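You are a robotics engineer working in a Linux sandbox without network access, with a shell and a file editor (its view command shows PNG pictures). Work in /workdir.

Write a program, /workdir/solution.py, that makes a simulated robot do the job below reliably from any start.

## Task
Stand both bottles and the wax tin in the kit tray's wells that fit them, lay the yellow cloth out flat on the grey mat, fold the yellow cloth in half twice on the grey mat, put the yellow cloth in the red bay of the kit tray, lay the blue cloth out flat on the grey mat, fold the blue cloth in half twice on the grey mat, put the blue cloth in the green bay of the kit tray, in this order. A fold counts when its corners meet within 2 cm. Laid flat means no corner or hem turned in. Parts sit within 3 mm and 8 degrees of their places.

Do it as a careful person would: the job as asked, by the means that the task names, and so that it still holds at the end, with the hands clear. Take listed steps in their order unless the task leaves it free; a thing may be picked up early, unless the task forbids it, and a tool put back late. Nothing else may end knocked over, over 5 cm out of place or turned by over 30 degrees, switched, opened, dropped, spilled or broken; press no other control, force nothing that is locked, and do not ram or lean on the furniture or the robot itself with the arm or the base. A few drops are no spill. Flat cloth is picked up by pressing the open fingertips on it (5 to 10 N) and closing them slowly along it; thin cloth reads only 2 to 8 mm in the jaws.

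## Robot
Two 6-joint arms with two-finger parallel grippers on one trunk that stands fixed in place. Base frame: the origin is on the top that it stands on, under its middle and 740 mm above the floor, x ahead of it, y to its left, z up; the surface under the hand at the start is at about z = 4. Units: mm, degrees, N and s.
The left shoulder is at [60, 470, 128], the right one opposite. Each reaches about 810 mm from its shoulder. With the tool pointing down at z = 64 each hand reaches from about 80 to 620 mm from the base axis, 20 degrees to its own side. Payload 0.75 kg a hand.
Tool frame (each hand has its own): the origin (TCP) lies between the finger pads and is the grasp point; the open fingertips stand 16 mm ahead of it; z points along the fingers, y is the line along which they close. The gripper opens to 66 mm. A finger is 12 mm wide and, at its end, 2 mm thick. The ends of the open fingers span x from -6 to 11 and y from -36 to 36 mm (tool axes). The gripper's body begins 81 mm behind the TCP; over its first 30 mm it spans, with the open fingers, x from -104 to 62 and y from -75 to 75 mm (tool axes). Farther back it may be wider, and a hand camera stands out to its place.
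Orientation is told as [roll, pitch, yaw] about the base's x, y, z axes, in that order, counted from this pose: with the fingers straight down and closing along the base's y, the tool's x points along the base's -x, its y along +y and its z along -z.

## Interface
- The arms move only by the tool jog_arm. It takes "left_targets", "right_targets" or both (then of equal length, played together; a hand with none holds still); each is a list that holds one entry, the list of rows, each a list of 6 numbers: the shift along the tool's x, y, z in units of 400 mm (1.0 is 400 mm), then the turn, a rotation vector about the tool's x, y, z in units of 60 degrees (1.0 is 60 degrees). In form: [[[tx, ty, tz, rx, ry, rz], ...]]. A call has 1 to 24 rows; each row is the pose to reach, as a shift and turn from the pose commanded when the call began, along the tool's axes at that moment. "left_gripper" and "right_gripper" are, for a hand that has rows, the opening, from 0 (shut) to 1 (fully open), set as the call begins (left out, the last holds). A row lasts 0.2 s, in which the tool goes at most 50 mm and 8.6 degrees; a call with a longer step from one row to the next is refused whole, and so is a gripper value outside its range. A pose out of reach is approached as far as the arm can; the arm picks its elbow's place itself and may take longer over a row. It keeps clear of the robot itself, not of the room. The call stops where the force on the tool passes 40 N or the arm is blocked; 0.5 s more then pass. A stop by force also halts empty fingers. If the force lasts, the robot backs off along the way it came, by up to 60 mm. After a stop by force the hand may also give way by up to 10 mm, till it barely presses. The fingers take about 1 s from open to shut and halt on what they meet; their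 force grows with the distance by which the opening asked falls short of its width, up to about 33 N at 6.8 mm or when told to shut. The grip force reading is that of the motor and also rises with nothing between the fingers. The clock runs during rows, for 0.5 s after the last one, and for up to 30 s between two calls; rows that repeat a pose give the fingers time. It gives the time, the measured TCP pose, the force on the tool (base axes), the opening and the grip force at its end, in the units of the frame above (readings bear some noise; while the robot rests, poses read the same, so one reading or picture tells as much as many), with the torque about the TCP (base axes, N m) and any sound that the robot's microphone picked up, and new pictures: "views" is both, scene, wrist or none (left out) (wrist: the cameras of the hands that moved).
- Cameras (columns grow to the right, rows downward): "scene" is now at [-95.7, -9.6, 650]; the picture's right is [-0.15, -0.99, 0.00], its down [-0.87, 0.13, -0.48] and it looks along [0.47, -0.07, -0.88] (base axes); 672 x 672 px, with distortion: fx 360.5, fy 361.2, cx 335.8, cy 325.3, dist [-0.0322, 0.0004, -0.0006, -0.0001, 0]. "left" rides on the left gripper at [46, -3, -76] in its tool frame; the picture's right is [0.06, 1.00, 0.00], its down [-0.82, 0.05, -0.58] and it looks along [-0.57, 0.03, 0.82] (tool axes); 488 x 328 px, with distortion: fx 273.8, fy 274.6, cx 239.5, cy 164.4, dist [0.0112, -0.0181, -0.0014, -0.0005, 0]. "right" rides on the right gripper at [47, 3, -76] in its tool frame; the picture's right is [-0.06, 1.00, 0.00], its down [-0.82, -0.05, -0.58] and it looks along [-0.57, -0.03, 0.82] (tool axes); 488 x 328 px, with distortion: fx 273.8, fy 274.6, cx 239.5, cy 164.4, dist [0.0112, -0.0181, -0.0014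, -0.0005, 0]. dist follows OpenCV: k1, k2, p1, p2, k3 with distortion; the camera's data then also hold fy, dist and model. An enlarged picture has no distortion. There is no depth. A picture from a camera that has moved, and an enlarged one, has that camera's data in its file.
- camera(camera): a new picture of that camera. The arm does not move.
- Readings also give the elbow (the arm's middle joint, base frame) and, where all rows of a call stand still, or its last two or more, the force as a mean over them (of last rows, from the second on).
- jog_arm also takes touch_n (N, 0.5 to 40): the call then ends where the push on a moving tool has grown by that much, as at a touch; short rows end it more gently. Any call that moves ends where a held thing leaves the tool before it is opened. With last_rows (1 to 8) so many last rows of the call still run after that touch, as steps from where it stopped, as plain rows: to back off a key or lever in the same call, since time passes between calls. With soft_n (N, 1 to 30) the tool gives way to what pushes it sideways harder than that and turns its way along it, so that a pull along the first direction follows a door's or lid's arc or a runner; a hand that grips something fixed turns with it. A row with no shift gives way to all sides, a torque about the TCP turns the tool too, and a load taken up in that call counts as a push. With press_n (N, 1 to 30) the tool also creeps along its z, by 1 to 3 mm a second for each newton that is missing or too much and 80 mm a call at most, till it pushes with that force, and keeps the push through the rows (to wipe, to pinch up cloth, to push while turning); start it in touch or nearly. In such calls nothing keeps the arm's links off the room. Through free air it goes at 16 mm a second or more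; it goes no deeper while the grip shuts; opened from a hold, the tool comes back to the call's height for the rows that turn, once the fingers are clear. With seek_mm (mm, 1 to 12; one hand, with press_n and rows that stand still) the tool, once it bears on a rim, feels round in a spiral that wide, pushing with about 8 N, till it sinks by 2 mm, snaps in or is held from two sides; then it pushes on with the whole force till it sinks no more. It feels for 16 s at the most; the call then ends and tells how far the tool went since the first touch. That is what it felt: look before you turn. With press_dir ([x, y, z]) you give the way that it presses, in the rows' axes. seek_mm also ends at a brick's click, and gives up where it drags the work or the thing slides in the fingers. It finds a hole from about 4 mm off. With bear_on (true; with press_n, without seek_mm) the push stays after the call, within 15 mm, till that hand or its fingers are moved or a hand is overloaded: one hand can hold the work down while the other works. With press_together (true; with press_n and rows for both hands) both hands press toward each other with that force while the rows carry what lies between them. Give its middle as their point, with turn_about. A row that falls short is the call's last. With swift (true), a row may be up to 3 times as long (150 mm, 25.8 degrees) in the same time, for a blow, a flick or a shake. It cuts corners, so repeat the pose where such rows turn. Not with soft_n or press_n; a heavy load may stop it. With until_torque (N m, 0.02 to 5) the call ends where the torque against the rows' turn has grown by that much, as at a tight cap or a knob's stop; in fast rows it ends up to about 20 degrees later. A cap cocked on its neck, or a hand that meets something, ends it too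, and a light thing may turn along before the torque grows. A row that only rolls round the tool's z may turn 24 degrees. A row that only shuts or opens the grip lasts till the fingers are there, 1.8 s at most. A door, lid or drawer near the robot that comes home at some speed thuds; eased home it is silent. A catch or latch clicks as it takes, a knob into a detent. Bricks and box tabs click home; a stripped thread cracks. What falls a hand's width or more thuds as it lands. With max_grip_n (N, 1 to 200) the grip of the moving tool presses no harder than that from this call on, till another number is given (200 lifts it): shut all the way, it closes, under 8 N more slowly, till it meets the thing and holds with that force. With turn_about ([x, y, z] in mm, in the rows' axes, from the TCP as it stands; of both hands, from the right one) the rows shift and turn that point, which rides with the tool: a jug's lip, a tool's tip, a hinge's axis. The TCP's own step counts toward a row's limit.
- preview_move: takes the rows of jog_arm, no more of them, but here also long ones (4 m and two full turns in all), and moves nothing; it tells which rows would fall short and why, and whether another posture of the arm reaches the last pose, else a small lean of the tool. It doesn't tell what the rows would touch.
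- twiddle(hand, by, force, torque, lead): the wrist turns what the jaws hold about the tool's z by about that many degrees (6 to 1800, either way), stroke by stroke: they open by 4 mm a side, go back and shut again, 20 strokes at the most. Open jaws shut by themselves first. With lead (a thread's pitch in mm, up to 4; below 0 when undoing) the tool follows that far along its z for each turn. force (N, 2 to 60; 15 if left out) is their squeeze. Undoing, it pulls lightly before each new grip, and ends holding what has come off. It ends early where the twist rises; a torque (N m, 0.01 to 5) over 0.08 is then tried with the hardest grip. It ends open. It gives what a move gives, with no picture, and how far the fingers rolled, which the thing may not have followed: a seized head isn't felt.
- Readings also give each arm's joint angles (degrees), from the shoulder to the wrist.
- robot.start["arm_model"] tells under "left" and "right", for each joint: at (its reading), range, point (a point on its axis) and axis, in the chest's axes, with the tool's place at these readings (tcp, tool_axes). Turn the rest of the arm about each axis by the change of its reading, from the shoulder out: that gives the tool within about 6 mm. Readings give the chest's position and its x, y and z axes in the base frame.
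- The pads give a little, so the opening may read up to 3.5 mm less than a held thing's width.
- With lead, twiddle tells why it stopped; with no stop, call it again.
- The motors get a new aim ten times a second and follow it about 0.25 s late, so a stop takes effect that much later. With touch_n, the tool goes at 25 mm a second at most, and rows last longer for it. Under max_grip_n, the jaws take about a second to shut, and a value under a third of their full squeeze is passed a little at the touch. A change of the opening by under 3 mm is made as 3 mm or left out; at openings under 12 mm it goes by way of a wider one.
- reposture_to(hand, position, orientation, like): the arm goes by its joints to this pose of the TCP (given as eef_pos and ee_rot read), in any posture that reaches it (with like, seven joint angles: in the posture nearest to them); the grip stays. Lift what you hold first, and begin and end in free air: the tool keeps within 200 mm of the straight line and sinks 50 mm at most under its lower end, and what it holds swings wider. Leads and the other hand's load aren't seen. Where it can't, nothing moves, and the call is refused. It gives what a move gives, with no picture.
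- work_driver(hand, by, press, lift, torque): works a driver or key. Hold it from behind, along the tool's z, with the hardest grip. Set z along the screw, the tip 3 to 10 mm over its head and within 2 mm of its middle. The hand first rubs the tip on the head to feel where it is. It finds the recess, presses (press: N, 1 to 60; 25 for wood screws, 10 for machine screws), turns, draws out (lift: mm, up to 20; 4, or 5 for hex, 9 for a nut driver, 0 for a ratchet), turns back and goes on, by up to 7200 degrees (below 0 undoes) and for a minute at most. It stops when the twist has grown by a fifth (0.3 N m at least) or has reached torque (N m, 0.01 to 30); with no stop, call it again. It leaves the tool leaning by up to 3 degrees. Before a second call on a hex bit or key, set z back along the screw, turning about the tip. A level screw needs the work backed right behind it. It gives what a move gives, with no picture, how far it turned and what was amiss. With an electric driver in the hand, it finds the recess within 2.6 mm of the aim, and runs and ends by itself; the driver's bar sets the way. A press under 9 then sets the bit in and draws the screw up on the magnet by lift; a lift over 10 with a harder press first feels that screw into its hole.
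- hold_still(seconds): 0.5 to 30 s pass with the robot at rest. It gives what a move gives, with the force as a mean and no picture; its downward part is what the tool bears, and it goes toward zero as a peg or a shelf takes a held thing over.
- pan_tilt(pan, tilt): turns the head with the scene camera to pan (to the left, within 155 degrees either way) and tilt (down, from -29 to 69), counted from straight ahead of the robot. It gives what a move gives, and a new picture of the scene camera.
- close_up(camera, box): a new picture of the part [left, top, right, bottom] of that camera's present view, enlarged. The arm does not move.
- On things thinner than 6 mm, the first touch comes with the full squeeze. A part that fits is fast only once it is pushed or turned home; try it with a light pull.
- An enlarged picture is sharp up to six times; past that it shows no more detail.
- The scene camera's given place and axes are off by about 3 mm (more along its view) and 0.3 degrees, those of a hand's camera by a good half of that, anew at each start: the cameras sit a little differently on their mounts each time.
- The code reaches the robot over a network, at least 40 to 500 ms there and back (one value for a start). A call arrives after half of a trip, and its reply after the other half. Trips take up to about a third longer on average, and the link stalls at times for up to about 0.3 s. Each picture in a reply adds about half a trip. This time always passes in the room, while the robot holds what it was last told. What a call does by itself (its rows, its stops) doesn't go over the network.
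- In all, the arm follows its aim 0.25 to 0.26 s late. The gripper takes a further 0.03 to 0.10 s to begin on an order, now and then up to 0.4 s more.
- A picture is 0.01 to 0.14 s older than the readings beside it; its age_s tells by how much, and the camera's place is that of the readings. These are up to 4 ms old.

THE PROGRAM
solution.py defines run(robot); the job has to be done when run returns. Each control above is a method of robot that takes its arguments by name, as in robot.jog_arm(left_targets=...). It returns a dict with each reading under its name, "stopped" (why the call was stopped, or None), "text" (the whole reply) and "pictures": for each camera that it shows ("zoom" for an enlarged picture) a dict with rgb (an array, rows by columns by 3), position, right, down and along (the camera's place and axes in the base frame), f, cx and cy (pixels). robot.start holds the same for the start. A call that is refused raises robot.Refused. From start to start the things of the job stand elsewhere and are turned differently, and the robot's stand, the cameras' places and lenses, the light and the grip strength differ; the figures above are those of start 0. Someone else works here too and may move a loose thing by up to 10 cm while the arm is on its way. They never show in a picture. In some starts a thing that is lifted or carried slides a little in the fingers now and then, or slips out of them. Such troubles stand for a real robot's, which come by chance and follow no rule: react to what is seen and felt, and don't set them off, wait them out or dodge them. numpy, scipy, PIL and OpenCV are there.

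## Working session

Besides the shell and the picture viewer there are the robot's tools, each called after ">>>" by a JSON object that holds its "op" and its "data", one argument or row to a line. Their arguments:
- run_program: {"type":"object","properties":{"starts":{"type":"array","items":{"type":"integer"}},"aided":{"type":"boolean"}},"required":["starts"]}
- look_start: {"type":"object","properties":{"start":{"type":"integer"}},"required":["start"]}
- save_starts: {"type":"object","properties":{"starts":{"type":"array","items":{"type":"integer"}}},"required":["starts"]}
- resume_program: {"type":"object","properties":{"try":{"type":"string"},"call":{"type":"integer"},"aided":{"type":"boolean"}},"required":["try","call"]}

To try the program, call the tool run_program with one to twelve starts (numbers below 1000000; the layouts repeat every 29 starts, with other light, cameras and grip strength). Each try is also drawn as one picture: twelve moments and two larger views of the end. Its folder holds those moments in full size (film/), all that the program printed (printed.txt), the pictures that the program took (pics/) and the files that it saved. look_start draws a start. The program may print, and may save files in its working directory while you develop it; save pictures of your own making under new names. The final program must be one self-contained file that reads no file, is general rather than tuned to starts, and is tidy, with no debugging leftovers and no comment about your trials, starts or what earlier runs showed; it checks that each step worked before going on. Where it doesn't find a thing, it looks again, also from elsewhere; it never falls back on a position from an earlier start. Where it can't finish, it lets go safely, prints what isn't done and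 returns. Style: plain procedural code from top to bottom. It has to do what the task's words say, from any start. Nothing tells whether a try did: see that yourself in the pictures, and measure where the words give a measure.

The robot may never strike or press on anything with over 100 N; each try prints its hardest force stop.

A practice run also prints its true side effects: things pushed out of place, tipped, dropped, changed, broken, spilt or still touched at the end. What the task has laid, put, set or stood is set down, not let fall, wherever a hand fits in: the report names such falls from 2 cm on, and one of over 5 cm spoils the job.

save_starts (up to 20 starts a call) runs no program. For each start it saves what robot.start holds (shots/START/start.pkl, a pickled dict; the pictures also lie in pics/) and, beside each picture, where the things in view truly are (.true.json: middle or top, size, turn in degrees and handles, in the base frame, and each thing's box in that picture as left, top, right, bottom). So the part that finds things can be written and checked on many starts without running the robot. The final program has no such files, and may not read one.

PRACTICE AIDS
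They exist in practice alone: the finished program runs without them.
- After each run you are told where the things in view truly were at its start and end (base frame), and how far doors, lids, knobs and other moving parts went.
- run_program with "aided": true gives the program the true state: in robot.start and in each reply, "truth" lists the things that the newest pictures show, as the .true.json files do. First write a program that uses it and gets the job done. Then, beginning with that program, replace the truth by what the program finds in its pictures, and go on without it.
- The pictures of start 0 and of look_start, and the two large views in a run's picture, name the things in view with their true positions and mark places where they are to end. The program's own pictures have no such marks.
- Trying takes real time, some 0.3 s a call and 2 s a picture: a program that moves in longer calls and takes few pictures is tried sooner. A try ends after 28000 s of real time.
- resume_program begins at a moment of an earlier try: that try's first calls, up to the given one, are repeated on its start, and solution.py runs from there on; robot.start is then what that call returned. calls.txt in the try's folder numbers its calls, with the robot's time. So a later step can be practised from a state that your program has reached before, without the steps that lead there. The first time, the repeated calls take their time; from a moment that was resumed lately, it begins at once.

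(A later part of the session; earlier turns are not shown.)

```bash
cd /workdir; cat dev/f2.py; python3 dev/f2.py 026 2>&1 | cut -c1-200 | head -60; cat dev/f1.py; ls runs | cut -c1-3 | sort -u | tr '\n' ' '
```

```text
import sys,re,glob,ast
import numpy as np
def arr(l,k=0): return np.array(ast.literal_eval(re.findall(r'\[\[.*?\]\]',l)[k]))
for n in sys.argv[1:]:
  for r in sorted(glob.glob(f'/workdir/runs/{n}_*')):
    out=''
    for l in open(r+'/log.txt'):
        l=l.strip()
        if l.startswith('CASE'):
            if 'two' in out: print(r[-2:],out)
            out=' '.join(x[0]+x.split('=')[1] for x in l.split()[4:])
        if l.startswith('OWN one'): c=arr(l); out+=f' |1 n{(c[0]-c[1])[:2].tolist()} f{(c[3]-c[2])[:2].tolist()}'
        if l.startswith('TENT'): tent=l.split('S ')[1].split(' [')[0]
        if l.startswith('GRIP'): g=re.findall(r'\[[0-9, ]*\]',l)[-2:]; out+=f' |S{tent} L{g[0]} R{g[1]}'
        if l.startswith('OWN two'): c=arr(l); out+=f' |two {(c[:,:2]-c[1,:2])[[0,2,3]].tolist()} {l.split()[-2][1:-1]}'
        if l.startswith('OWN turned'): out+=f' |T{l.split()[-2][1:-1]}'
        if l.startswith('OWN bay'): out+=f' B{l.split()[-2][1:-1]}'
    if 'two' in out: print(r[-2:],out)
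24 d70 h7 s24 b40 |1 n[6, -3] f[5, 0] |S22 off -0.6 L[98, 114, 114, 104] R[139, 154, 153, 149] |two [[-21, -11], [-1, 2], [-13, 9]] 24 |T32 B33
24 d40 h12 s24 b40 |1 n[-8, 6] f[-21, 1] |S23 off -0.9 L[104, 115, 115, 88] R[151, 152, 150, 132] |two [[-25, 15], [1, -1], [-25, 6]] 31 |T42 B48
25 d70 h12 s24 b40 |1 n[6, 3] f[10, -3] |S21 off -0.1 L[112, 115, 113, 116] R[149, 152, 153, 154] |two [[-9, 4], [0, 1], [-8, 8]] 11 |T21 B44
26 d70 h7 s24 b40 |1 n[-3, 3] f[-7, 32] |S21 off 0.6 L[97, 104, 110, 97] R[143, 147, 142, 152] |two [[-4, 3], [21, -33], [-4, 9]] 49 |T55 B58
27 d70 h12 s34 b40 |1 n[7, 0] f[4, -11] |S30 off -0.8 L[98, 112, 112, 102] R[144, 155, 152, 146] |two [[-31, 128], [7, 4], [-34, 135]] 139
27 d40 h7 s34 b40 |1 n[-1, 16] f[-11, -13] |S31 off 1.5 L[71, 83, 105, 77] R[136, 135, 157, 129] |two [[-12, 11], [51, -30], [-12, -14]] 75
27 d70 h12 s24 b40 |1 n[-10, 14] f[-6, -2] |S21 off 2.0 L[93, 97, 120, 97] R[147, 137, 159, 140] |two [[-11, 15], [33, -7], [-17, 9]] 52 |T74 B77
28 d70 h7 s34 b30 |1 n[10, 8] f[11, 0] |S31 off -1.7 L[81, 110, 114, 100] R[144, 158, 154, 146] |two [[-41, 6], [3, 0], [-12, -1]] 44 |T35 B42
28 d40 h12 s34 b30 |1 n[8, 0] f[6, -8] |S30 off -2.6 L[91, 112, 116, 103] R[146, 161, 151, 144] |two [[-67, 146], [-3, -29], [-71, 136]] 186
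28 d70 h7 s24 b30 |1 n[4, 5] f[-8, -17] |S22 off -1.5 L[92, 107, 118, 92] R[148, 154, 160, 136] |two [[-22, 9], [21, -5], [-10, -11]] 45 |T44 B54
29 d70 h12 s34 b30 |1 n[-31, 12] f[-1, -2] |S30 off -0.3 L[117, 97, 108, 107] R[152, 140, 150, 148] |two [[12, 67], [16, 57], [-9, 92]] 92
29 d40 h7 s34 b30 |1 n[3, 4] f[-3, -24] |S33 off -0.1 L[89, 101, 100, 83] R[143, 147, 150, 132] |two [[-10, 11], [-5, 13], [-29, 9]] 30 |T33 B33
30 d40 h7 s24 b30 |1 n[6, 4] f[2, 2] |S19 off -2.1 L[100, 118, 114, 102] R[147, 159, 145, 142] |two [[-17, 3], [1, -5], [-21, 5]] 24 |T43 B49
30 d70 h12 s24 b30 |1 n[1, 0] f[-8, -7] |S19 off 0.5 L[112, 117, 110, 84] R[149, 153, 155, 143] |two [[-37, 41], [-6, -37], [-70, 62]] 118
30 d40 h7 s34 b30 |1 n[0, 11] f[1, -3] |S31 off 0.9 L[94, 92, 109, 101] R[149, 143, 153, 147] |two [[-22, 207], [43, 111], [-21, 206]] 208
31 d40 h12 s24 b30 |1 n[6, -4] f[8, 1] |S21 off -1.2 L[109, 118, 112, 115] R[144, 155, 151, 153] |two [[-51, 91], [8, -23], [-43, 112]] 144
31 d70 h7 s24 b30 |1 n[-23, 10] f[-20, 20] |S23 off 1.0 L[100, 95, 117, 86] R[150, 132, 152, 147] |two [[-1, 16], [10, -1], [-31, 27]] 50 |T63 B67
31 d40 h12 s34 b30 |1 n[-2, -4] f[-3, 27] |S31 off -0.1 L[94, 103, 98, 88] R[141, 151, 142, 150] |two [[-12, -8], [-6, -6], [-35, 31]] 47 |T42 B44
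32 d40 h7 s24 b40 |1 n[13, 5] f[8, 0] |S19 off 1.5 L[106, 121, 116, 117] R[146, 154, 155, 154] |two [[-16, 120], [16, -6], [-15, 126]] 136
32 d70 h12 s24 b40 |1 n[13, 1] f[-4, 1] |S20 off 0.7 L[94, 112, 118, 111] R[139, 153, 152, 147] |two [[-65, 127], [-6, -15], [-47, 109]] 154
32 d40 h7 s34 b40 |1 n[4, 9] f[3, -17] |S29 off 1.6 L[84, 97, 110, 105] R[139, 144, 161, 142] |two [[-11, 12], [29, 17], [34, -18]] 54 |T43 B66
33 d70 h7 s34 b40 |1 n[-6, 11] f[-7, -2] |S30 off -0.9 L[93, 106, 102, 80] R[152, 151, 156, 140] |two [[-29, 19], [-14, 23], [-35, 17]] 39 |T49 B42
33 d40 h12 s24 b40 |1 n[-10, 13] f[2, -3] |S21 off -0.4 L[101, 101, 114, 101] R[144, 137, 151, 143] |two [[0, 18], [12, 20], [0, 25]] 25 |T39 B50
34 d70 h12 s34 b40 |1 n[7, -14] f[-2, -5] |S30 off -2.5 L[98, 111, 113, 90] R[130, 153, 150, 130] |two [[-3, -25], [-5, -6], [-33, 5]] 42 |T55 B44
35 d40 h12 s34 b40 |1 n[-9, -3] f[-12, 33] |S31 off 0.1 L[102, 110, 114, 92] R[146, 153, 145, 150] |two [[-49, 189], [8, 54], [-85, 220]] 236
35 d70 h7 s34 b40 |1 n[-1, 6] f[-6, -10] |S31 off 0.3 L[97, 110, 102, 89] R[149, 156, 156, 136] |two [[-25, -22], [-25, 38], [-37, 19]] 60 |T55 B50
import sys,re,glob,ast
import numpy as np
for n in sys.argv[1:]:
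  for r in sorted(glob.glob(f'/workdir/runs/{n}_*')):
    L=open(r+'/log.txt').read().split('\n')
    for i,l in enumerate(L):
        if l.strip()=='FOLD1':
            flat=[x for x in L[i-3:i] if 'OWN flat' in x]; seen=[x for x in L[i-6:i] if 'SEEN' in x]
            j=i; pin=[]; rows=[]
            while j<len(L) and 'OWN one' not in L[j] and 'SETBACK' not in L[j]:
                if 'PINCH' in L[j]: pin.append(L[j].strip()[6:]); rows=L[j-3:j]
                j+=1
            if j>=len(L) or 'OWN one' not in L[j]: continue
            c=np.array(ast.literal_eval(re.search(r'\[\[.*?\]\]',L[j]).group()))
            print(r[-2:],'near',(c[0]-c[1])[:2],'far',(c[3]-c[2])[:2],pin,seen[-1].split('top')[1][5:] if seen else '')
002 004 005 006 007 008 009 010 011 012 013 014 015 016 017 018 019 020 021 022 023 024 025 026 
```

```bash
cd /workdir; cat dev/seq2.py; cat dev/harness.py; ls runs/026_start24; ls runs/026_start24/pics | head -50
```

```text
import sys; sys.path.insert(0,'/workdir/dev')
from tips import *
# seq2.py run size start:nth ... : flat, one, grip, two, turned, bay for the nth fold 2 of a start
n,S=sys.argv[1],int(sys.argv[2]); ims=[]
for a in sys.argv[3:]:
    s,nth=a.split(':'); r=[r for r in runs(n) if r.split('start')[-1]==s][0]; L=log(r)
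    Z=[i for i,d in enumerate(L) if 'zoom' in d['pictures'] and 'locate_tray' not in d['stack']]
    g=[k for k,i in enumerate(Z) if 'tent_state' in L[i]['stack'] and 'stow' not in L[i]['stack']][int(nth)]
    before=[i for i in Z[:g] if 'see_cloth' in L[i]['stack']][-2:]
    for i in before+Z[g:g+4]:
        cam,st=cam_of(L[i]); state.update(st); t=true_of(L,i,st['colour']+' cloth')
        im=cv2.resize(cam['rgb'],(S,S),interpolation=cv2.INTER_AREA)
        c=(np.array(t['own_corners'])+st['shift'])[pickle.loads(L[Z[g]]['state'])['order']]
        for k,p in enumerate(c): cv2.circle(im,tuple((project(cam,p[None])[0]*S/cam['rgb'].shape[0]).astype(int)),3,[(255,0,0),(0,160,0),(0,0,0),(255,0,255)][k],-1)
        ims.append(label(im,f'{a} #{i}'))
show(ims,6)


# ======== dev harness
import pickle as _pk, time as _tm, builtins as _bi, traceback as _tb, sys as _sys
np.set_printoptions(linewidth=200,suppress=True,precision=1)
_LOG=[]; _TXT=open('log.txt','w'); _PICS={}
def print(*a):
    _TXT.write(' '.join(str(x) for x in a)+'\n'); _TXT.flush()
def truth(name):
    for d in _LOG[::-1]:
        for t in d.get('truth') or []:
            if t['name']==name: return t
def _keep(r,what,args):
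    d={k:v for k,v in r.items() if k not in('pictures','text')}
    d['pictures']={}
    for c,p in (r.get('pictures') or {}).items():
        d['pictures'][c]={k:v for k,v in p.items() if k!='rgb'}; d['pictures'][c]['n']=_PICS.get(c,0); _PICS[c]=_PICS.get(c,0)+1
    d['text']=r.get('text','')[:600] if what=='jog_arm' and ('press_n' in args or r.get('stopped')) else ''; d['what']=what; d['args']=args; d['wall']=_tm.time()
    d['stack']=[f.name for f in _tb.extract_stack() if f.filename.endswith('solution.py')][2:-2]
    d['state']=_pk.dumps({k:v for k,v in state.items() if k not in('robot','reply','scene','mount')})
    _LOG.append(d); return d
class _Spy:
    def __init__(s,r): s.r=r; s.start=r.start; s.Refused=r.Refused; _keep(r.start,'start',{})
    def __getattr__(s,name):
        def call(**kw):
            t=_tm.time(); r=getattr(s.r,name)(**kw); d=_keep(r,name,kw)
            line=f"#{len(_LOG)-1} {'>'.join(x for x in d['stack'][-5:] if x not in('follow',))} {name if name!='jog_arm' else ''} t={r.get('time')} w={_tm.time()-t:.0f}"
            line+=''.join(f" {c}:{p['n']}" for c,p in d['pictures'].items())
            if name=='jog_arm':
                old=state['reply']; state['reply']=r
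                for h in HANDS:
                    if h+'_targets' in kw: line+=f" |{h[0]} n{len(kw[h+'_targets'][0])} {where(h)} F{r[h+'_ft_force']} g{r[h+'_finger_gap']}/{r[h+'_gripper_force']}"
                state['reply']=old
                if r['stopped']: line+=' STOP '+r['stopped'][:120]
            print(line)
            return r
        return call
def tell(*names):
    for n in names:
        t=truth(n)
        if t: print('   TRUTH',n,t.get('own_corners',t.get('centre')),t.get('lies_open'),t.get('top_z',t.get('tilt')))
_inner=run
def run(robot):
    try: _inner(_Spy(robot))
    except Exception:
        print(_tb.format_exc()); _bi.print(_tb.format_exc()[-300:])
    finally: _pk.dump(_LOG,open('log.pkl','wb'))
calls.txt
film
film.png
log.pkl
log.txt
pics
printed.txt
solution.py
000_left.json
000_left.png
000_right.json
000_right.png
000_scene.json
000_scene.png
002_scene.json
002_scene.png
003_zoom.json
003_zoom.png
004_zoom.json
004_zoom.png
006_right.json
006_right.png
009_right.json
009_right.png
012_right.json
012_right.png
014_right.json
014_right.png
017_right.json
017_right.png
019_right.json
019_right.png
025_left.json
025_left.png
027_left.json
027_left.png
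030_left.json
030_left.png
032_left.json
032_left.png
035_left.json
035_left.png
037_left.json
037_left.png
041_zoom.json
041_zoom.png
042_scene.json
042_scene.png
043_zoom.json
043_zoom.png
072_scene.json
072_scene.png
073_zoom.json
073_zoom.png
110_scene.json
110_scene.png
111_zoom.json
111_zoom.png
```

```bash
cd /workdir; python3 dev/seq2.py 026 240 25:0 30:0 24:0 33:1 | tail -3
```

```text
(no output)
```

View /workdir/view/a.png

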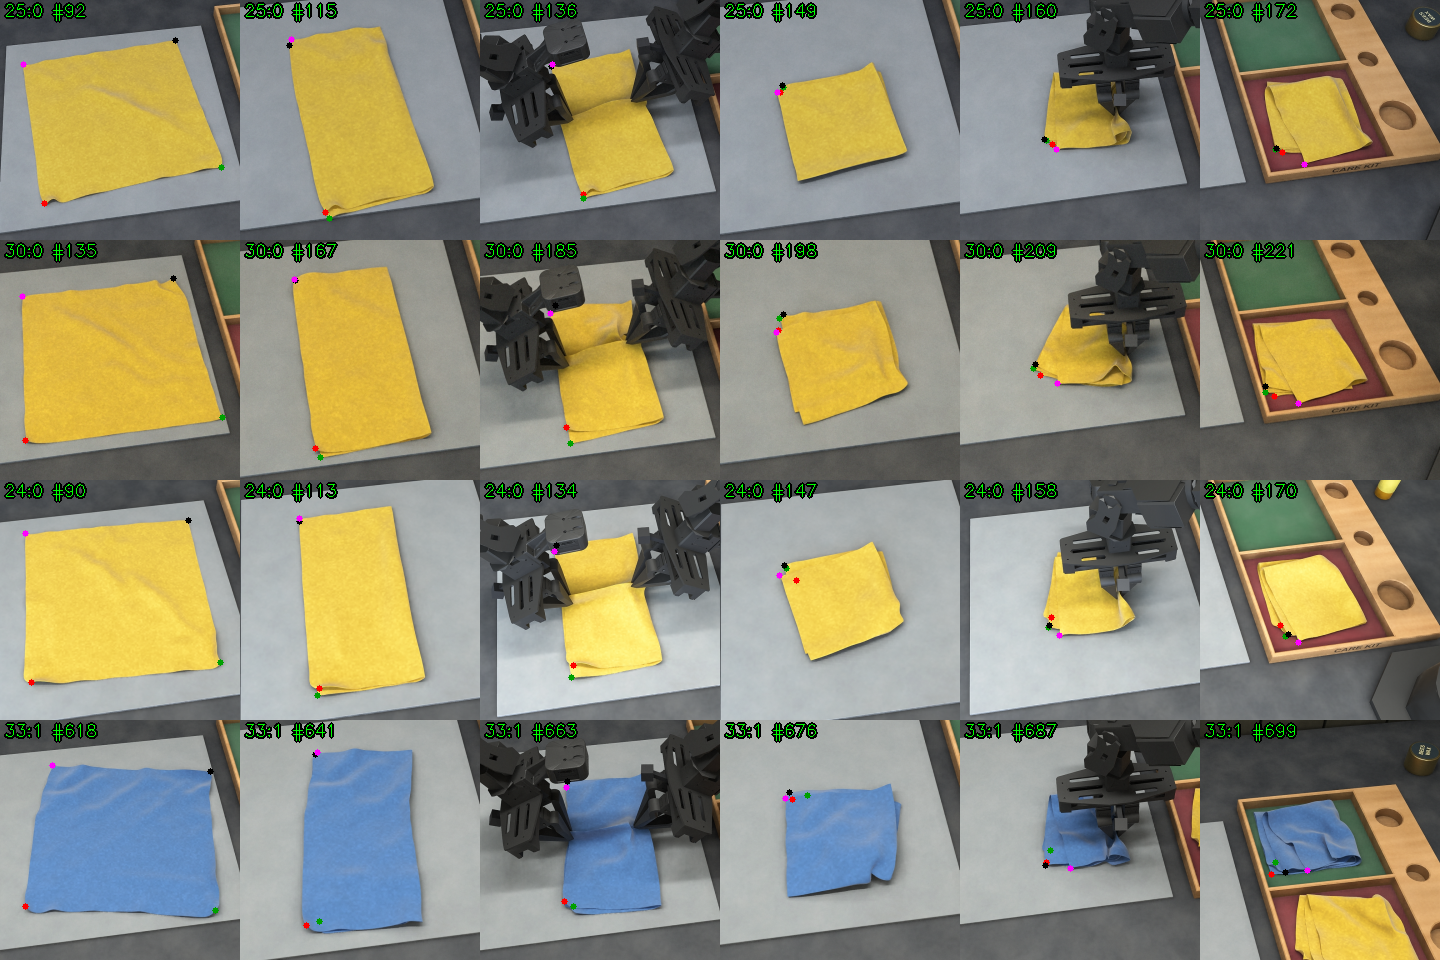

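```bash
cd /workdir; for r in 022 023 024 025; do echo == $r; for d in runs/${r}_*; do grep -E "^   (CASE|OWN one|OWN two|FOLD2)" $d/log.txt | sed -E 's/\[\[.*\]\]//' | tr -s ' ' | tr '\n' ' ' | sed -E 's/CASE/\nCASE/g' | grep two | cut -c1-170; done; done; diff dev/src_024/p7_fold.py dev/src_025/p7_fold.py | head -5; sed -n '/def fold_again/,/^def stow/p' dev/src_024/p7_fold.py
```

```text
== 022
== 023
CASE 10 blue second=O depth=26 width=34 drag=60 taut=1.0 inset=20 bite=26 press=7  OWN one   FOLD2  OWN two  
CASE 11 yellow second=O depth=26 width=24 drag=60 taut=1.0 inset=20 bite=26 press=7  OWN one   FOLD2  OWN two   
CASE 11 blue second=M depth=26 width=34 drag=60 taut=1.0 inset=20 bite=26 press=7  OWN one   FOLD2  OWN two  
CASE 2 blue second=O depth=26 width=34 drag=35 taut=1.0 inset=12 bite=26 press=11  OWN one   FOLD2  OWN two  
CASE 4 yellow second=M depth=19 width=34 drag=35 taut=1.0 inset=20 bite=26 press=11  OWN one   FOLD2  OWN two   
CASE 8 yellow second=M depth=19 width=24 drag=60 taut=1.0 inset=12 bite=26 press=7  OWN one   FOLD2  OWN two   
CASE 9 yellow second=O depth=19 width=24 drag=60 taut=1.0 inset=20 bite=26 press=7  OWN one   FOLD2  OWN two   
== 024
CASE 0 yellow iron=contact width=44 drag=45 inset=14 pleat=44 tent=20 low=22 ry=-1 ll=28 pull=70 bite=40 flip=0  OWN one   FOLD2  OWN two  
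CASE 1 yellow iron=2 width=44 drag=45 inset=14 pleat=44 tent=40 low=22 ry=-1 ll=28 pull=70 bite=40 flip=0  OWN one   FOLD2  OWN two   
CASE 10 yellow iron=4 width=58 drag=45 inset=14 pleat=60 tent=40 low=45 ry=-1 ll=28 pull=70 bite=40 flip=0  OWN one   FOLD2  OWN two   
CASE 11 blue iron=2 width=44 drag=45 inset=14 pleat=60 tent=20 low=45 ry=-1 ll=28 pull=100 bite=40 flip=0  OWN one   FOLD2  OWN two  
CASE 2 blue iron=4 width=44 drag=45 inset=14 pleat=44 tent=20 low=22 ry=-1 ll=28 pull=100 bite=40 flip=0  OWN one   FOLD2  OWN two  
CASE 3 yellow iron=4 width=58 drag=45 inset=14 pleat=44 tent=20 low=45 ry=-1 ll=28 pull=70 bite=40 flip=0  OWN one   FOLD2  OWN two   
CASE 5 yellow iron=2 width=44 drag=45 inset=14 pleat=44 tent=65 low=45 ry=-1 ll=28 pull=100 bite=40 flip=0  OWN one   FOLD2  OWN two   
CASE 5 blue iron=contact width=58 drag=45 inset=14 pleat=44 tent=20 low=45 ry=-1 ll=28 pull=70 bite=40 flip=0  OWN one   FOLD2  OWN two  
CASE 6 yellow iron=4 width=58 drag=45 inset=14 pleat=60 tent=20 low=22 ry=-1 ll=28 pull=100 bite=40 flip=0  OWN one   FOLD2  OWN two   
CASE 6 blue iron=contact width=44 drag=45 inset=14 pleat=60 tent=40 low=22 ry=-1 ll=28 pull=70 bite=40 flip=0  OWN one   FOLD2  OWN two  
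CASE 7 blue iron=2 width=44 drag=45 inset=14 pleat=60 tent=65 low=22 ry=-1 ll=28 pull=70 bite=40 flip=0  OWN one   FOLD2  OWN two  
CASE 8 yellow iron=2 width=44 drag=45 inset=14 pleat=60 tent=65 low=22 ry=-1 ll=28 pull=70 bite=40 flip=0  OWN one   FOLD2  OWN two   
CASE 8 blue iron=contact width=58 drag=45 inset=14 pleat=60 tent=20 low=22 ry=-1 ll=28 pull=100 bite=40 flip=0  OWN one   FOLD2  OWN two  
CASE 9 yellow iron=contact width=44 drag=45 inset=14 pleat=60 tent=20 low=45 ry=-1 ll=28 pull=70 bite=40 flip=0  OWN one   FOLD2  OWN two   
CASE 9 blue iron=4 width=58 drag=45 inset=14 pleat=60 tent=40 low=45 ry=-1 ll=28 pull=100 bite=40 flip=0  OWN one   FOLD2  OWN two  
== 025
CASE 12 yellow crimp=0 drag=80 pleat=40 tent=22 surplus=24 centre=3 open=66 bite=40 flip=0  OWN one t=241 [13, 6]  FOLD2  OWN two t=307 181  
CASE 14 yellow crimp=0 drag=80 pleat=40 tent=22 surplus=48 centre=99 open=66 bite=40 flip=0  OWN one t=355 [18, 13]  FOLD2  OWN two t=423 56  
CASE 14 blue crimp=8 drag=80 pleat=40 tent=40 surplus=24 centre=3 open=66 bite=40 flip=0  OWN one t=907 [13, 11]  FOLD2  OWN two t=969 38 
CASE 15 yellow crimp=8 drag=80 pleat=40 tent=40 surplus=24 centre=99 open=66 bite=40 flip=0  OWN one t=401 [18, 21]  FOLD2  OWN two t=457 50  
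CASE 15 blue crimp=0 drag=80 pleat=40 tent=22 surplus=36 centre=3 open=66 bite=40 flip=0  OWN one t=805 [7, 2]  FOLD2  OWN two t=862 41 
CASE 16 yellow crimp=0 drag=80 pleat=40 tent=40 surplus=36 centre=3 open=66 bite=40 flip=0  OWN one t=385 [8, 22]  FOLD2  OWN two t=440 45  
CASE 17 yellow crimp=0 drag=80 pleat=40 tent=22 surplus=24 centre=3 open=66 bite=40 flip=0  OWN one t=761 [15, 12]  FOLD2  OWN two t=825 34 
CASE 18 yellow crimp=0 drag=80 pleat=52 tent=22 surplus=24 centre=3 open=66 bite=40 flip=0  OWN one t=343 [10, 2]  FOLD2  OWN two t=413 60  
CASE 19 yellow crimp=8 drag=80 pleat=52 tent=22 surplus=36 centre=3 open=66 bite=40 flip=0  OWN one t=351 [5, 12]  FOLD2  OWN two t=421 44  
CASE 23 yellow crimp=8 drag=80 pleat=52 tent=40 surplus=48 centre=99 open=66 bite=40 flip=0  OWN one t=290 [12, 18]  FOLD2  OWN two t=351 48  
CASE 23 blue crimp=0 drag=80 pleat=52 tent=22 surplus=24 centre=3 open=66 bite=40 flip=0  OWN one t=851 [13, 14]  FOLD2  OWN two t=905 32 
20,30c20,44
< def drape(places, pinches, back, end, hang):
<     """Lift the cloth by the line that the hands hold, so that its halves hang together, and draw it down, edges trailing back."""
<     middle = np.mean(list(places.values()), 0)
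< 
def fold_again(shape):
    """Fold the folded cloth about its middle line along y, with the fold toward the robot.

    The right hand lifts the closed side and draws it away. That raises a ridge of both layers, which the left hand takes at the open side.
    """
    near_left, near_right, far_right, far_left = shape["corners"]
    back, across = unit(far_left + far_right - near_left - near_right), unit(near_left + far_left - near_right - far_right)
    width, high, far = OPTION["pleat"], OPTION["tent"], OPTION["pull"]
    spine = edge_at(shape, (near_right + far_right) / 2, across) + 9 * across
    p = leaning_pinch("right", spine, heading(OPTION["ry"] * across), 10 * across)
    pinch({"right": p}, {"right": width}, {"right": back}, 10, 0)
    for share in (0, 0.5, 1):
        carry({"right": tip_pose(np.r_[spine - share * far * across, MAT_TOP + high], p[3], (24 + 12 * share) * across)}, pace=10)
        tent_state(shape)
    apex = np.r_[spine - far * across, MAT_TOP + min(high, OPTION["low"])]
    carry({"right": tip_pose(apex, p[3], 36 * across)}, pace=10)
    ridge = apex[:2] + 96 * across
    q = leaning_pinch("left", ridge, heading(-across), -OPTION["ll"] * across)
    travel(raised({"left": q}, 70), {"left": FULL_GAP})
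    tent_state(shape)
    touch_down({"left": q}, (32, 14), 2)
    resync("left")
    move({"left": shifted(where("left"), [0, 0, 5])}, pace=5, rest=1)
    print("   HOVER", (tip_of(where("left")) - tip_of(q)).round(1))
    stay(["left"], 6, {"left": 0}, views="wrist")
    print("   RIDGE", gap("left"))
    if not holds(["left"]):
        raise Setback("the ridge was not caught")
    places = {"left": ridge + 3 * across, "right": apex[:2]}
    drape(places, {"left": q, "right": p}, back, np.array([max(state["mat"][0] - 110, 270), np.mean(list(places.values()), 0)[1]]), 125 - width / 2)


def stow(shape, felt):
```

```bash
cd /workdir; for d in runs/023_*; do grep -E "^   (CASE|OWN one|OWN two)" $d/log.txt | tr -s ' ' | tr '\n' ' ' | sed -E 's/CASE/\nCASE/g' | grep two | sed -E 's/depth.*press=[0-9]+//' | cut -c1-330; done; sed -n '/^def fold_again/,/^def stow/p' dev/src_023/p7_fold.py; for d in runs/021_*; do grep -E "^   (CASE|OWN one|OWN two)" $d/log.txt | sed -E 's/\[\[.*\]\] //' | tr -s ' ' | tr '\n' ' ' | sed -E 's/CASE/\nCASE/g' | grep one | cut -c1-200; done
```

```text
CASE 10 blue second=O   OWN one [[245, 51, 13], [252, 47, 12], [504, 52, 5], [479, 38, 18]]  OWN two [[265, 65, 5], [260, 49, 14], [321, 19, 11], [241, 25, 7]] 
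CASE 11 yellow second=O   OWN one [[231, 30, 5], [260, 63, 5], [484, 27, 5], [481, 65, 12]]  OWN two [[230, 38, 5], [261, 62, 5], [312, -49, 18], [205, 69, 1]]  
CASE 11 blue second=M   OWN one [[247, 40, 13], [229, 43, 7], [485, 55, 5], [490, 51, 5]]  OWN two [[327, 51, 5], [404, -49, 5], [423, -108, 5], [395, 45, 5]] 
CASE 2 blue second=O   OWN one [[268, 56, 13], [278, 47, 13], [520, 41, 5], [512, 40, 10]]  OWN two [[268, 59, 9], [273, 55, 7], [324, 7, 27], [265, 52, 9]] 
CASE 4 yellow second=M   OWN one [[287, 34, 17], [260, 50, 6], [492, 31, 8], [519, 49, 10]]  OWN two [[321, 23, 5], [410, -58, 5], [411, -34, 9], [401, 53, 7]]  
CASE 8 yellow second=M   OWN one [[250, 66, 10], [241, 34, 9], [494, 47, 7], [496, 37, 5]]  OWN two [[372, 29, 5], [371, -110, 5], [429, -14, 10], [400, 38, 5]]  
CASE 9 yellow second=O   OWN one [[259, 51, 9], [256, 48, 5], [503, 49, 5], [513, 50, 5]]  OWN two [[264, 51, 5], [258, 48, 5], [346, -33, 17], [258, 59, 18]]  
```

```bash
cd /workdir; grep -n "^def " dev/src_023/p7_fold.py; sed -n '/^def fold_over/,/^def stow/p' dev/src_023/p7_fold.py | grep -v '^$' | cut -c1-200 | head -90; grep -h -E "OWN|TRUTH" runs/021_start0/log.txt | head -8 | cut -c1-200
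```

```text
5:def swing(start, end, share):
11:def edge_at(shape, place, inward):
18:def fold_over(starts, ends, pinches, yaws, inwards, tilt, z, stroke):
34:def fold_end(shape):
50:def scoop(hand, edge, inward, depth, yaw=None):
58:def drape(places, yaws, back, end, hang):
78:def fold_lengthwise(shape):
91:def fold_crosswise(shape):
104:def stow(shape, felt):
def fold_over(starts, ends, pinches, yaws, inwards, tilt, z, stroke):
    """Swing the held edges from starts to ends, tip the fingers back so that the edges lie forward, and let go."""
    def poses_at(share, points):
        turns = {hand: share * (yaws[hand] - p[3]) for hand, p in pinches.items()}
        return holding_poses(points, {hand: p[3] + turns[hand] for hand, p in pinches.items()},
                             {hand: turn_z(turns[hand])[:2, :2] @ p[4:] + tilt * np.clip(2 * share - 0.5, 0, 1) * inwards[hand]
                              for hand, p in pinches.items()})
    arc = [poses_at(share, {hand: swing(starts[hand], ends[hand], share) for hand in pinches})
           for share in (0.12, 0.25, 0.37, 0.5, 0.63, 0.75)]
    downs = poses_at(1, {hand: np.r_[ends[hand], z] for hand in pinches})
    carry(*arc, raised(downs, 18), pace=15, views="wrist")
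    held_state()
    set_down(downs, inwards, stroke)
def fold_end(shape):
    """Lay the far end of the folded cloth on its near end, with both hands."""
    near_left, near_right, far_right, far_left = shape["corners"]
    back, across = unit(far_left + far_right - near_left - near_right), unit(near_left + far_left - near_right - far_right)
    depth, pinches, starts, ends = OPTION["depth"], {}, {}, {}
    for hand, far, near in (("left", far_left, near_left), ("right", far_right, near_right)):
        starts[hand], ends[hand] = far - 13 * SIDE[hand] * across - depth * back, near - 13 * SIDE[hand] * across + depth * back
        pinches[hand] = pinch_pose(hand, starts[hand] + (depth + 8) / 2 * back, heading(SIDE[hand] * across), 24)
    if any(p is None for p in pinches.values()):
        raise Setback("the corners are out of reach")
    deeper = pinch({hand: shifted(p, np.r_[0, 0, 0, 0, -2 * back]) for hand, p in pinches.items()},
                   dict.fromkeys(HANDS, depth + 8), dict.fromkeys(HANDS, -back))
    fold_over({hand: starts[hand] - deeper[hand] * back for hand in HANDS}, {hand: ends[hand] + deeper[hand] * back for hand in HANDS},
              pinches, {hand: p[3] for hand, p in pinches.items()}, dict.fromkeys(HANDS, back), 20, MAT_TOP + 14, depth)
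def scoop(hand, edge, inward, depth, yaw=None):
    """Take all layers of an edge. Returns the hand's pose, and the place of the cloth that it pins."""
    place = edge + inward * (depth - 8) / 2
    p = flat_pinch(hand, place, inward) if yaw is None else pinch_pose(hand, place, yaw)
    deeper = pinch({hand: shifted(p, np.r_[0, 0, 0, 0, 3 * inward])}, {hand: depth + 8}, {hand: inward})[hand]
    return p, edge + (depth + deeper) * inward
def drape(places, yaws, back, end, hang):
    """Lift the cloth by the line that the hands hold, so that its halves hang together, and draw it down, edges trailing back."""
    middle = np.mean(list(places.values()), 0)
    def held(centre, z, tilt=0.0):
        return holding_poses({hand: np.r_[centre + OPTION["taut"] * (place - middle), MAT_TOP + z] for hand, place in places.items()},
                             yaws, dict.fromkeys(places, tilt * back))
    drag = OPTION["drag"]
    carry(held(middle, 30), held(middle, 80), held(middle, hang + 22), pace=15)
    carry(held(end + (hang + drag + 15) * back, hang + 22), pace=15, rest=3)
    scene_zoom(np.array([[*place - middle + end + (hang + drag + 15) * back, z] for place in places.values() for z in (0, 160)]))
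    held_state()
    downs = held(end, 9, 25)
    carry(*[held(end + far * back, z, tilt) for far, z, tilt in (
        (hang + drag, hang + 6, 0), (hang + 0.4 * drag - 8, hang - 12, 0), (0.62 * hang + 0.15 * drag, 0.62 * hang, 8), (32, 34, 18))],
        raised(downs, 12), pace=15)
    return downs
def fold_lengthwise(shape):
    """Fold the flat cloth about its middle line along x, with the fold to the right."""
    near_left, near_right, far_right, far_left = shape["corners"]
    along, back = unit(far_left + far_right - near_left - near_right), unit(near_left + far_left - near_right - far_right)
    places = {"left": edge_at(shape, (near_left + near_right) / 2, along) + OPTION["inset"] * along,
              "right": edge_at(shape, (far_left + far_right) / 2, -along) - OPTION["inset"] * along}
    poses = {"left": pinch_pose("left", places["left"], heading(-along)), "right": pinch_pose("right", places["right"], heading(along))}
    pinch(poses, dict.fromkeys(HANDS, OPTION["width"]), dict.fromkeys(HANDS, back), sweep=0)
    end = np.array([np.mean(list(places.values()), 0)[0], -56])
    downs = drape(places, {hand: p[3] for hand, p in poses.items()}, back, end, 125 - OPTION["width"] / 2)
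    set_down(downs, dict.fromkeys(HANDS, back), OPTION["width"] / 2)
def fold_crosswise(shape):
    """Fold the folded cloth about its middle line along y, with the fold toward the robot."""
    near_left, near_right, far_right, far_left = shape["corners"]
    back, across = unit(far_left + far_right - near_left - near_right), unit(near_left + far_left - near_right - far_right)
    poses, places = {}, {}
    poses["right"], places["right"] = scoop("right", edge_at(shape, (near_right + far_right) / 2, across), across, 15)
    carry({"right": holding_pose("right", np.r_[places["right"], MAT_TOP + 6], poses["right"][3], least=35 * across)}, pace=10)
    poses["left"], places["left"] = scoop("left", edge_at(shape, (near_left + far_left) / 2, -across), -across, 19)
    end = np.array([max(state["mat"][0] - 110, 250), np.mean(list(places.values()), 0)[1]])
    downs = drape(places, {hand: p[3] for hand, p in poses.items()}, back, end, 122)
    set_down(downs, {"left": -across, "right": across}, 14)
def stow(shape, felt):
```

```bash
cd /workdir; for d in runs/021_* runs/022_*; do grep -E "^   (CASE|SEEN|FOLD|PINCH|STOW|HOLD)" $d/log.txt | grep -A4 -E "FOLD2|ALONG" | sed -E 's/area.*\|//' | tr -s ' ' | tr '\n' ' ' | sed -E 's/FOLD2/\nFOLD2/g' | grep FOLD2 | cut -c1-260 | sed "s/^/${d#runs\/} /"; done; grep -h CASE runs/021_start[0-3]/log.txt | head; cat dev/sq.py
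```

```text
021_start0 FOLD2  PINCH 0 [('r', 2.2, 33.1)]  HOLD [('r', 2.2, [-36.0, 15.0, 2.0])] [ 5. 12. 35. 29.]  SEEN blue 0.24 top 49.0 D[9, 14, 20, 24, 25, 32] z[ 6. 12. 25. 26.]  SEEN blue 0.24 top 47.0 D[7, 12, 14, 15, 18, 22] z[ 5. 11. 20. 23.] 
021_start10 FOLD2  PINCH 0 [('r', 2.1, 29.3)]  HOLD [('r', 2.1, [-20.0, -12.0, 1.0])] [49. 23. 5. 19.]  SEEN yellow 0.27 top 33.0 D[10, 12, 22, 33, 39, 47] z[ 6. 23. 5. 6.]  SEEN yellow 0.3 top 40.0 D[24, 31, 33, 34, 35, 58] z[ 4. 23. 5. 5.] --  
021_start10 FOLD2  PINCH 0 [('r', 2.3, 29.3)]  HOLD [('r', 2.1, [-53.0, 24.0, 7.0])] [38. 26. 6. 5.]  SEEN blue 0.27 top 28.0 D[9, 22, 23, 27, 27, 29] z[25. 5. 5. 5.]  SEEN blue 0.29 top 28.0 D[5, 44, 60, 61, 103, 104] z[1. 5. 5. 5.] 
021_start11 FOLD2  PINCH 0 [('r', 1.8, 33.1)]  HOLD [('r', 1.8, [-39.0, -19.0, -16.0])] [12. 26. 7. 7.]  SEEN yellow 0.32 top 33.0 D[25, 29, 31, 95, 108, 119] z[ 3. 27. 6. 7.]  SEEN yellow 0.34 top 29.0 D[25, 34, 42, 72, 87, 99] z[ 1. 15. 7. 5.] --  
021_start11 FOLD2  PINCH 0 [('r', 2.2, 32.6)]  HOLD [('r', 1.8, [-24.0, -9.0, -12.0])] [11. 20. 51. 47.]  SEEN blue 0.25 top 37.0 D[8, 19, 20, 20, 22, 27] z[ 6. 12. 22. 32.]  SEEN blue 0.24 top 47.0 D[8, 39, 55, 58, 67, 71] z[ 5. 12. 12. 37.] 
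021_start2 FOLD2  PINCH 0 [('r', 2.1, 33.2)]  HOLD [('r', 2.1, [-27.0, -0.0, 8.0])] [12. 22. 49. 35.]  SEEN yellow 0.27 top 29.0 D[15, 20, 28, 29, 31, 34] z[ 7. 18. 18. 29.]  SEEN yellow 0.29 top 25.0 D[7, 11, 26, 33, 33, 40] z[6. 5. 1. 9.] 
021_start3 FOLD2  PINCH 0 [('r', 1.7, 20.0)]  HOLD [('r', 1.7, [-22.0, 27.0, -2.0])] [11. 26. 1. 10.]  SEEN yellow 0.35 top 26.0 D[8, 31, 32, 124, 141, 146] z[10. 22. 1. 9.]  SEEN yellow 0.36 top 30.0 D[11, 26, 36, 81, 92, 113] z[ 5. 14. 1. 5.] --  
021_start3 FOLD2  PINCH 0 [('r', 8.6, 20.0)]  HOLD [('r', 9.0, [-45.0, -25.0, -25.0])] [39. 5. 5. 3.]  SEEN blue 0.32 top 33.0 D[4, 8, 9, 150, 151, 155] z[9. 5. 5. 1.]  SEEN blue 0.35 top 31.0 D[8, 21, 29, 155, 163, 170] z[6. 5. 5. 5.] 
021_start4 FOLD2  PINCH 0 [('r', 9.0, 30.3)]  HOLD [('r', 8.2, [-55.0, -11.0, 1.0])] [ 5. 5. 8. 17.]  SEEN blue 0.49 top 24.0 D[10, 16, 244, 248, 249, 253] z[ 5. 5. 8. 13.]  SEEN blue 0.48 top 28.0 D[14, 18, 238, 243, 254, 259] z[ 5. 5. 5. 14.] 
021_start5 FOLD2  PINCH 0 [('r', 1.6, 32.9)]  HOLD [('r', 1.5, [-38.0, -17.0, 7.0])] [ 3. 17. 17. 38.]  SEEN yellow 0.35 top 31.0 D[7, 38, 43, 114, 148, 153] z[ 3. 13. 17. 18.]  SEEN yellow 0.31 top 29.0 D[26, 34, 43, 59, 75, 97] z[1. 7. 8. 1.] --  
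021_start5 FOLD2  PINCH 0 [('r', 1.7, 32.8)]  HOLD [('r', 1.7, [-30.0, 4.0, -1.0])] [11. 8. 7. 30.]  SEEN blue 0.36 top 35.0 D[18, 18, 26, 173, 180, 194] z[10. 7. 7. 18.]  SEEN blue 0.4 top 38.0 D[28, 31, 32, 172, 188, 203] z[ 1. 5. 12. 12.] 
021_start6 FOLD2  PINCH 0 [('r', 1.9, 29.0)]  HOLD [('r', 1.9, [-35.0, 1.0, 34.0])] [69. 68. 5. 10.]  SEEN yellow 0.28 top 25.0 D[6, 22, 22, 25, 25, 29] z[12. 25. 5. 5.]  SEEN yellow 0.29 top 24.0 D[4, 12, 41, 42, 42, 43] z[ 6. 18. 5. 5.] --  
021_start6 FOLD2  PINCH 0 [('r', 2.1, 28.4)]  HOLD [('r', 1.9, [-39.0, 6.0, 9.0])] [53. 5. 6. 32.]  SEEN blue 0.27 top 31.0 D[1, 9, 9, 13, 15, 15] z[13. 5. 6. 6.]  STOW 
021_start7 FOLD2  PINCH 0 [('r', 1.6, 22.3)]  HOLD [('r', 1.6, [-38.0, 18.0, -14.0])] [ 5. 17. 11. 5.] 
021_start9 FOLD2  PINCH 0 [('r', 1.7, 33.5)]  HOLD [('r', 1.7, [-41.0, -6.0, -14.0])] [47. 14. 12. 1.]  SEEN yellow 0.33 top 28.0 D[9, 15, 19, 154, 155, 162] z[ 7. 14. 11. 1.]  SEEN yellow 0.35 top 46.0 D[16, 20, 31, 136, 143, 144] z[ 1. 10. 5. 4.] --  
021_start9 FOLD2  PINCH 0 [('r', 8.1, 32.6)]  HOLD [('r', 8.4, [-49.0, -11.0, -1.0])] [17. 13. 1. 33.]  SEEN blue 0.31 top 38.0 D[5, 8, 12, 123, 128, 132] z[14. 12. 4. 7.]  SEEN blue 0.29 top 33.0 D[20, 32, 39, 51, 70, 88] z[ 8. 11. 3. 3.] 
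022_start0 FOLD2  PINCH 0 [('r', 2.2, 6.7)]  HOLD [('r', 1.8, [61.0, -18.0, -89.0])] [11. 6. 10. 32.]  SEEN yellow 0.23 top 46.0 D[23, 60, 70, 72, 90, 141] z[29. 5. 5. 13.]  STOW --  
022_start0 FOLD2  PINCH 0 [('r', 2.2, 3.4)]  HOLD [('r', 1.4, [42.0, -12.0, -79.0])] [11. 14. 9. 33.]  SEEN blue 0.29 top 39.0 D[31, 63, 76, 121, 131, 144] z[ 5. 12. 9. 29.]  STOW 
022_start1 FOLD2  PINCH 0 [('r', 7.5, 20.1)]  HOLD [('r', 1.7, [-30.0, -32.0, -108.0])] [ 5. 5. 13. 20.]  SEEN yellow 0.26 top 51.0 D[71, 91, 97, 106, 117, 193] z[ 7. 5. 5. 18.]  STOW --  
022_start1 FOLD2  PINCH 0 [('r', 6.5, 7.7)]  HOLD [('r', 1.7, [48.0, -50.0, -87.0])] [ 9. 13. 35. 19.]  SEEN blue 0.28 top 37.0 D[34, 98, 104, 107, 139, 184] z[ 5. 8. 6. 16.]  STOW 
022_start10 FOLD2  PINCH 0 [('r', 3.0, 4.2)]  HOLD [('r', 1.6, [-58.0, -58.0, -80.0])] [ 5. 12. 23. 49.]  SEEN yellow 0.29 top 38.0 D[66, 85, 106, 122, 124, 134] z[ 5. 12. 5. 18.]  STOW --  
022_start10 FOLD2  PINCH 0 [('l', 2.1, 27.0), ('r', 2.8, 14.1)]  HOLD [('l', 2.1, [-5.0, 3.0, -87.0]), ('r', 1.8, [-46.0, -14.0, -128.0])] [25. 5. 5. 39.]  SEEN blue 0.33 top 45.0 D[29, 83, 100, 115, 120, 144] z[ 5. 6. 10. 6.]  STOW 
022_start11 FOLD2  PINCH 0 [('r', 2.2, 33.4)]  HOLD [('r', 1.4, [29.0, -29.0, -91.0])] [ 5. 5. 20. 25.]  SEEN yellow 0.27 top 43.0 D[49, 53, 70, 71, 89, 110] z[ 5. 5. 33. 26.]  STOW --  
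022_start11 FOLD2  PINCH 0 [('l', 2.9, 4.5), ('r', 2.2, 5.6)]  HOLD [('l', 1.8, [20.0, 45.0, -75.0]), ('r', 2.2, [-65.0, 53.0, -80.0])] [15. 10. 15. 52.]  SEEN blue 0.3 top 34.0 D[23, 40, 91, 91, 112, 114] z[7. 4. 8. 6.]  STOW 
022_start2 FOLD2  PINCH 0 [('r', 4.6, 4.5)]  HOLD [('r', 1.6, [-42.0, -25.0, -104.0])] [16. 5. 5. 24.]  SEEN yellow 0.33 top 40.0 D[35, 66, 77, 106, 131, 183] z[ 5. 12. 5. 12.]  STOW --  
022_start2 FOLD2  PINCH 0 [('r', 2.1, 6.1)]  HOLD [('r', 2.1, [57.0, -14.0, -106.0])] [33. 30. 5. 5.]  SEEN blue 0.28 top 50.0 D[18, 45, 48, 108, 110, 154] z[ 6. 10. 5. 9.]  STOW 
022_start3 FOLD2  PINCH 0 [('r', 2.9, 3.8)]  HOLD [('r', 1.7, [64.0, -1.0, -106.0])] [10. 5. 29. 38.]  SEEN yellow 0.31 top 36.0 D[17, 85, 85, 99, 103, 129] z[ 6. 5. 26. 9.]  STOW 
022_start4 FOLD2  PINCH 0 [('r', 3.4, 2.9)]  HOLD [('r', 1.7, [55.0, 7.0, -109.0])] [19. 8. 5. 15.]  SEEN yellow 0.29 top 42.0 D[14, 60, 71, 100, 103, 148] z[ 8. 8. 5. 18.]  STOW --  
022_start4 FOLD2  PINCH 0 [('r', 3.1, 6.7)]  HOLD [('r', 2.9, [-16.0, -8.0, -86.0])] [22. 13. 9. 45.]  SEEN blue 0.25 top 37.0 D[7, 25, 31, 46, 48, 57] z[21. 9. 5. 8.]  STOW 
022_start5 FOLD2  PINCH 0 [('r', 1.8, 19.2)]  HOLD [('r', 1.7, [-61.0, -5.0, -111.0])] [11. 22. 21. 5.]  SEEN yellow 0.33 top 47.0 D[8, 114, 115, 123, 130, 132] z[ 5. 9. 12. 5.]  STOW 
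022_start6 FOLD2  PINCH 0 [('r', 2.9, 3.3)]  HOLD [('r', 1.6, [48.0, -26.0, -81.0])] [ 5. 5. 18. 50.]  SEEN yellow 0.26 top 75.0 D[23, 62, 79, 103, 117, 144] z[ 5. 43. 22. 5.]  STOW --  
022_start6 FOLD2  PINCH 0 [('r', 1.9, 6.8)]  HOLD [('r', 1.8, [-28.0, -23.0, -111.0])] [15. 5. 7. 16.]  SEEN blue 0.29 top 36.0 D[10, 66, 70, 95, 99, 108] z[12. 5. 15. 19.]  STOW 
022_start7 FOLD2  PINCH 0 [('r', 4.0, 2.5)]  HOLD [('r', 1.6, [53.0, -9.0, -101.0])] [ 5. 5. 29. 30.]  SEEN yellow 0.31 top 32.0 D[28, 68, 89, 97, 104, 136] z[ 5. 5. 5. 17.]  STOW 
022_start8 FOLD2  PINCH 0 [('r', 3.5, 4.1)]  HOLD [('r', 1.8, [65.0, 9.0, -82.0])] [55. 15. 5. 46.]  SEEN yellow 0.29 top 38.0 D[29, 83, 87, 126, 139, 213] z[ 8. 6. 14. 7.]  STOW --  
022_start8 FOLD2  PINCH 0 [('r', 1.8, 10.9)]  HOLD [('r', 1.8, [-45.0, 9.0, -104.0])] [ 9. 13. 7. 5.]  SEEN blue 0.29 top 35.0 D[14, 109, 116, 123, 132, 156] z[18. 24. 5. 5.]  STOW 
022_start9 FOLD2  PINCH 0 [('r', 2.0, 10.2)]  HOLD [('r', 2.0, [18.0, 27.0, -109.0])] [ 5. 12. 12. 17.]  SEEN yellow 0.24 top 34.0 D[18, 81, 81, 98, 98, 178] z[ 5. 8. 6. 12.]  STOW --  
022_start9 FOLD2  PINCH 0 [('l', 2.8, 5.9), ('r', 2.5, 33.1)]  HOLD [('l', 2.2, [8.0, 14.0, -107.0]), ('r', 1.7, [-45.0, 34.0, -123.0])] [ 5. 5. 16. 8.]  SEEN blue 0.32 top 38.0 D[13, 68, 103, 114, 116, 127] z[ 5. 5. 15. 11.]  STOW 
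   CASE 0 yellow lay=30 depth=26 fold=30 tilt=30 share=0.45 scoop=1 iron=hover
   CASE 0 blue lay=18 depth=32 fold=18 tilt=18 share=0.45 scoop=1 iron=pin
   CASE 1 yellow lay=30 depth=26 fold=30 tilt=0 share=0.5 scoop=1 iron=hover
   CASE 1 blue lay=18 depth=32 fold=18 tilt=0 share=0.3 scoop=0 iron=pin
   CASE 2 yellow lay=18 depth=26 fold=30 tilt=30 share=0.3 scoop=0 iron=hover
   CASE 2 blue lay=30 depth=32 fold=18 tilt=30 share=0.45 scoop=1 iron=pin
   CASE 3 yellow lay=18 depth=32 fold=30 tilt=18 share=0.45 scoop=1 iron=hover
   CASE 3 blue lay=30 depth=26 fold=18 tilt=30 share=0.45 scoop=1 iron=pin
import sys; sys.path.insert(0,'/workdir/dev')
from tips import *
# sq.py run cols size start:first:last ... : the see_cloth zooms in a row, labelled with what came before
n,cols,S=sys.argv[1],int(sys.argv[2]),int(sys.argv[3]); ims=[]
for a in sys.argv[4:]:
    s,lo,hi=a.split(':'); r=[r for r in runs(n) if r.split('start')[-1]==s][0]; L=log(r); k=0; what=''
    for i,d in enumerate(L):
        for x in ('iron','slide','stretch_and_lay','hang_and_trail','fold_flat','fold_again','stow'):
            if x in d['stack']: what=x[:7]
        if 'zoom' in d['pictures'] and ('see_cloth' in d['stack'] or 'see_stowed' in d['stack'][-2:]):
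            if int(lo)<=k<=int(hi):
                cam,st=cam_of(d); state.update(st); t=true_of(L,i,st.get('colour','yellow')+' cloth')
                im=draw(cam,None,t,st.get('shift',np.zeros(3)),5.5); im=label(cv2.resize(im,(S,S),interpolation=cv2.INTER_AREA),f'{s}:{k} #{i} {what}')
                if t:
                    for c in np.array(t['own_corners'])+st['shift']:
                        p=np.clip(project(cam,c[None])[0]*S/cam['rgb'].shape[1::-1]+[3,12],[0,28],S-20).astype(int); cv2.putText(im,'%d'%(c[2]-5),tuple(p),0,.45,(255,255,255),1)
                ims.append(im)
            k+=1; what=''
show(ims,cols)
```

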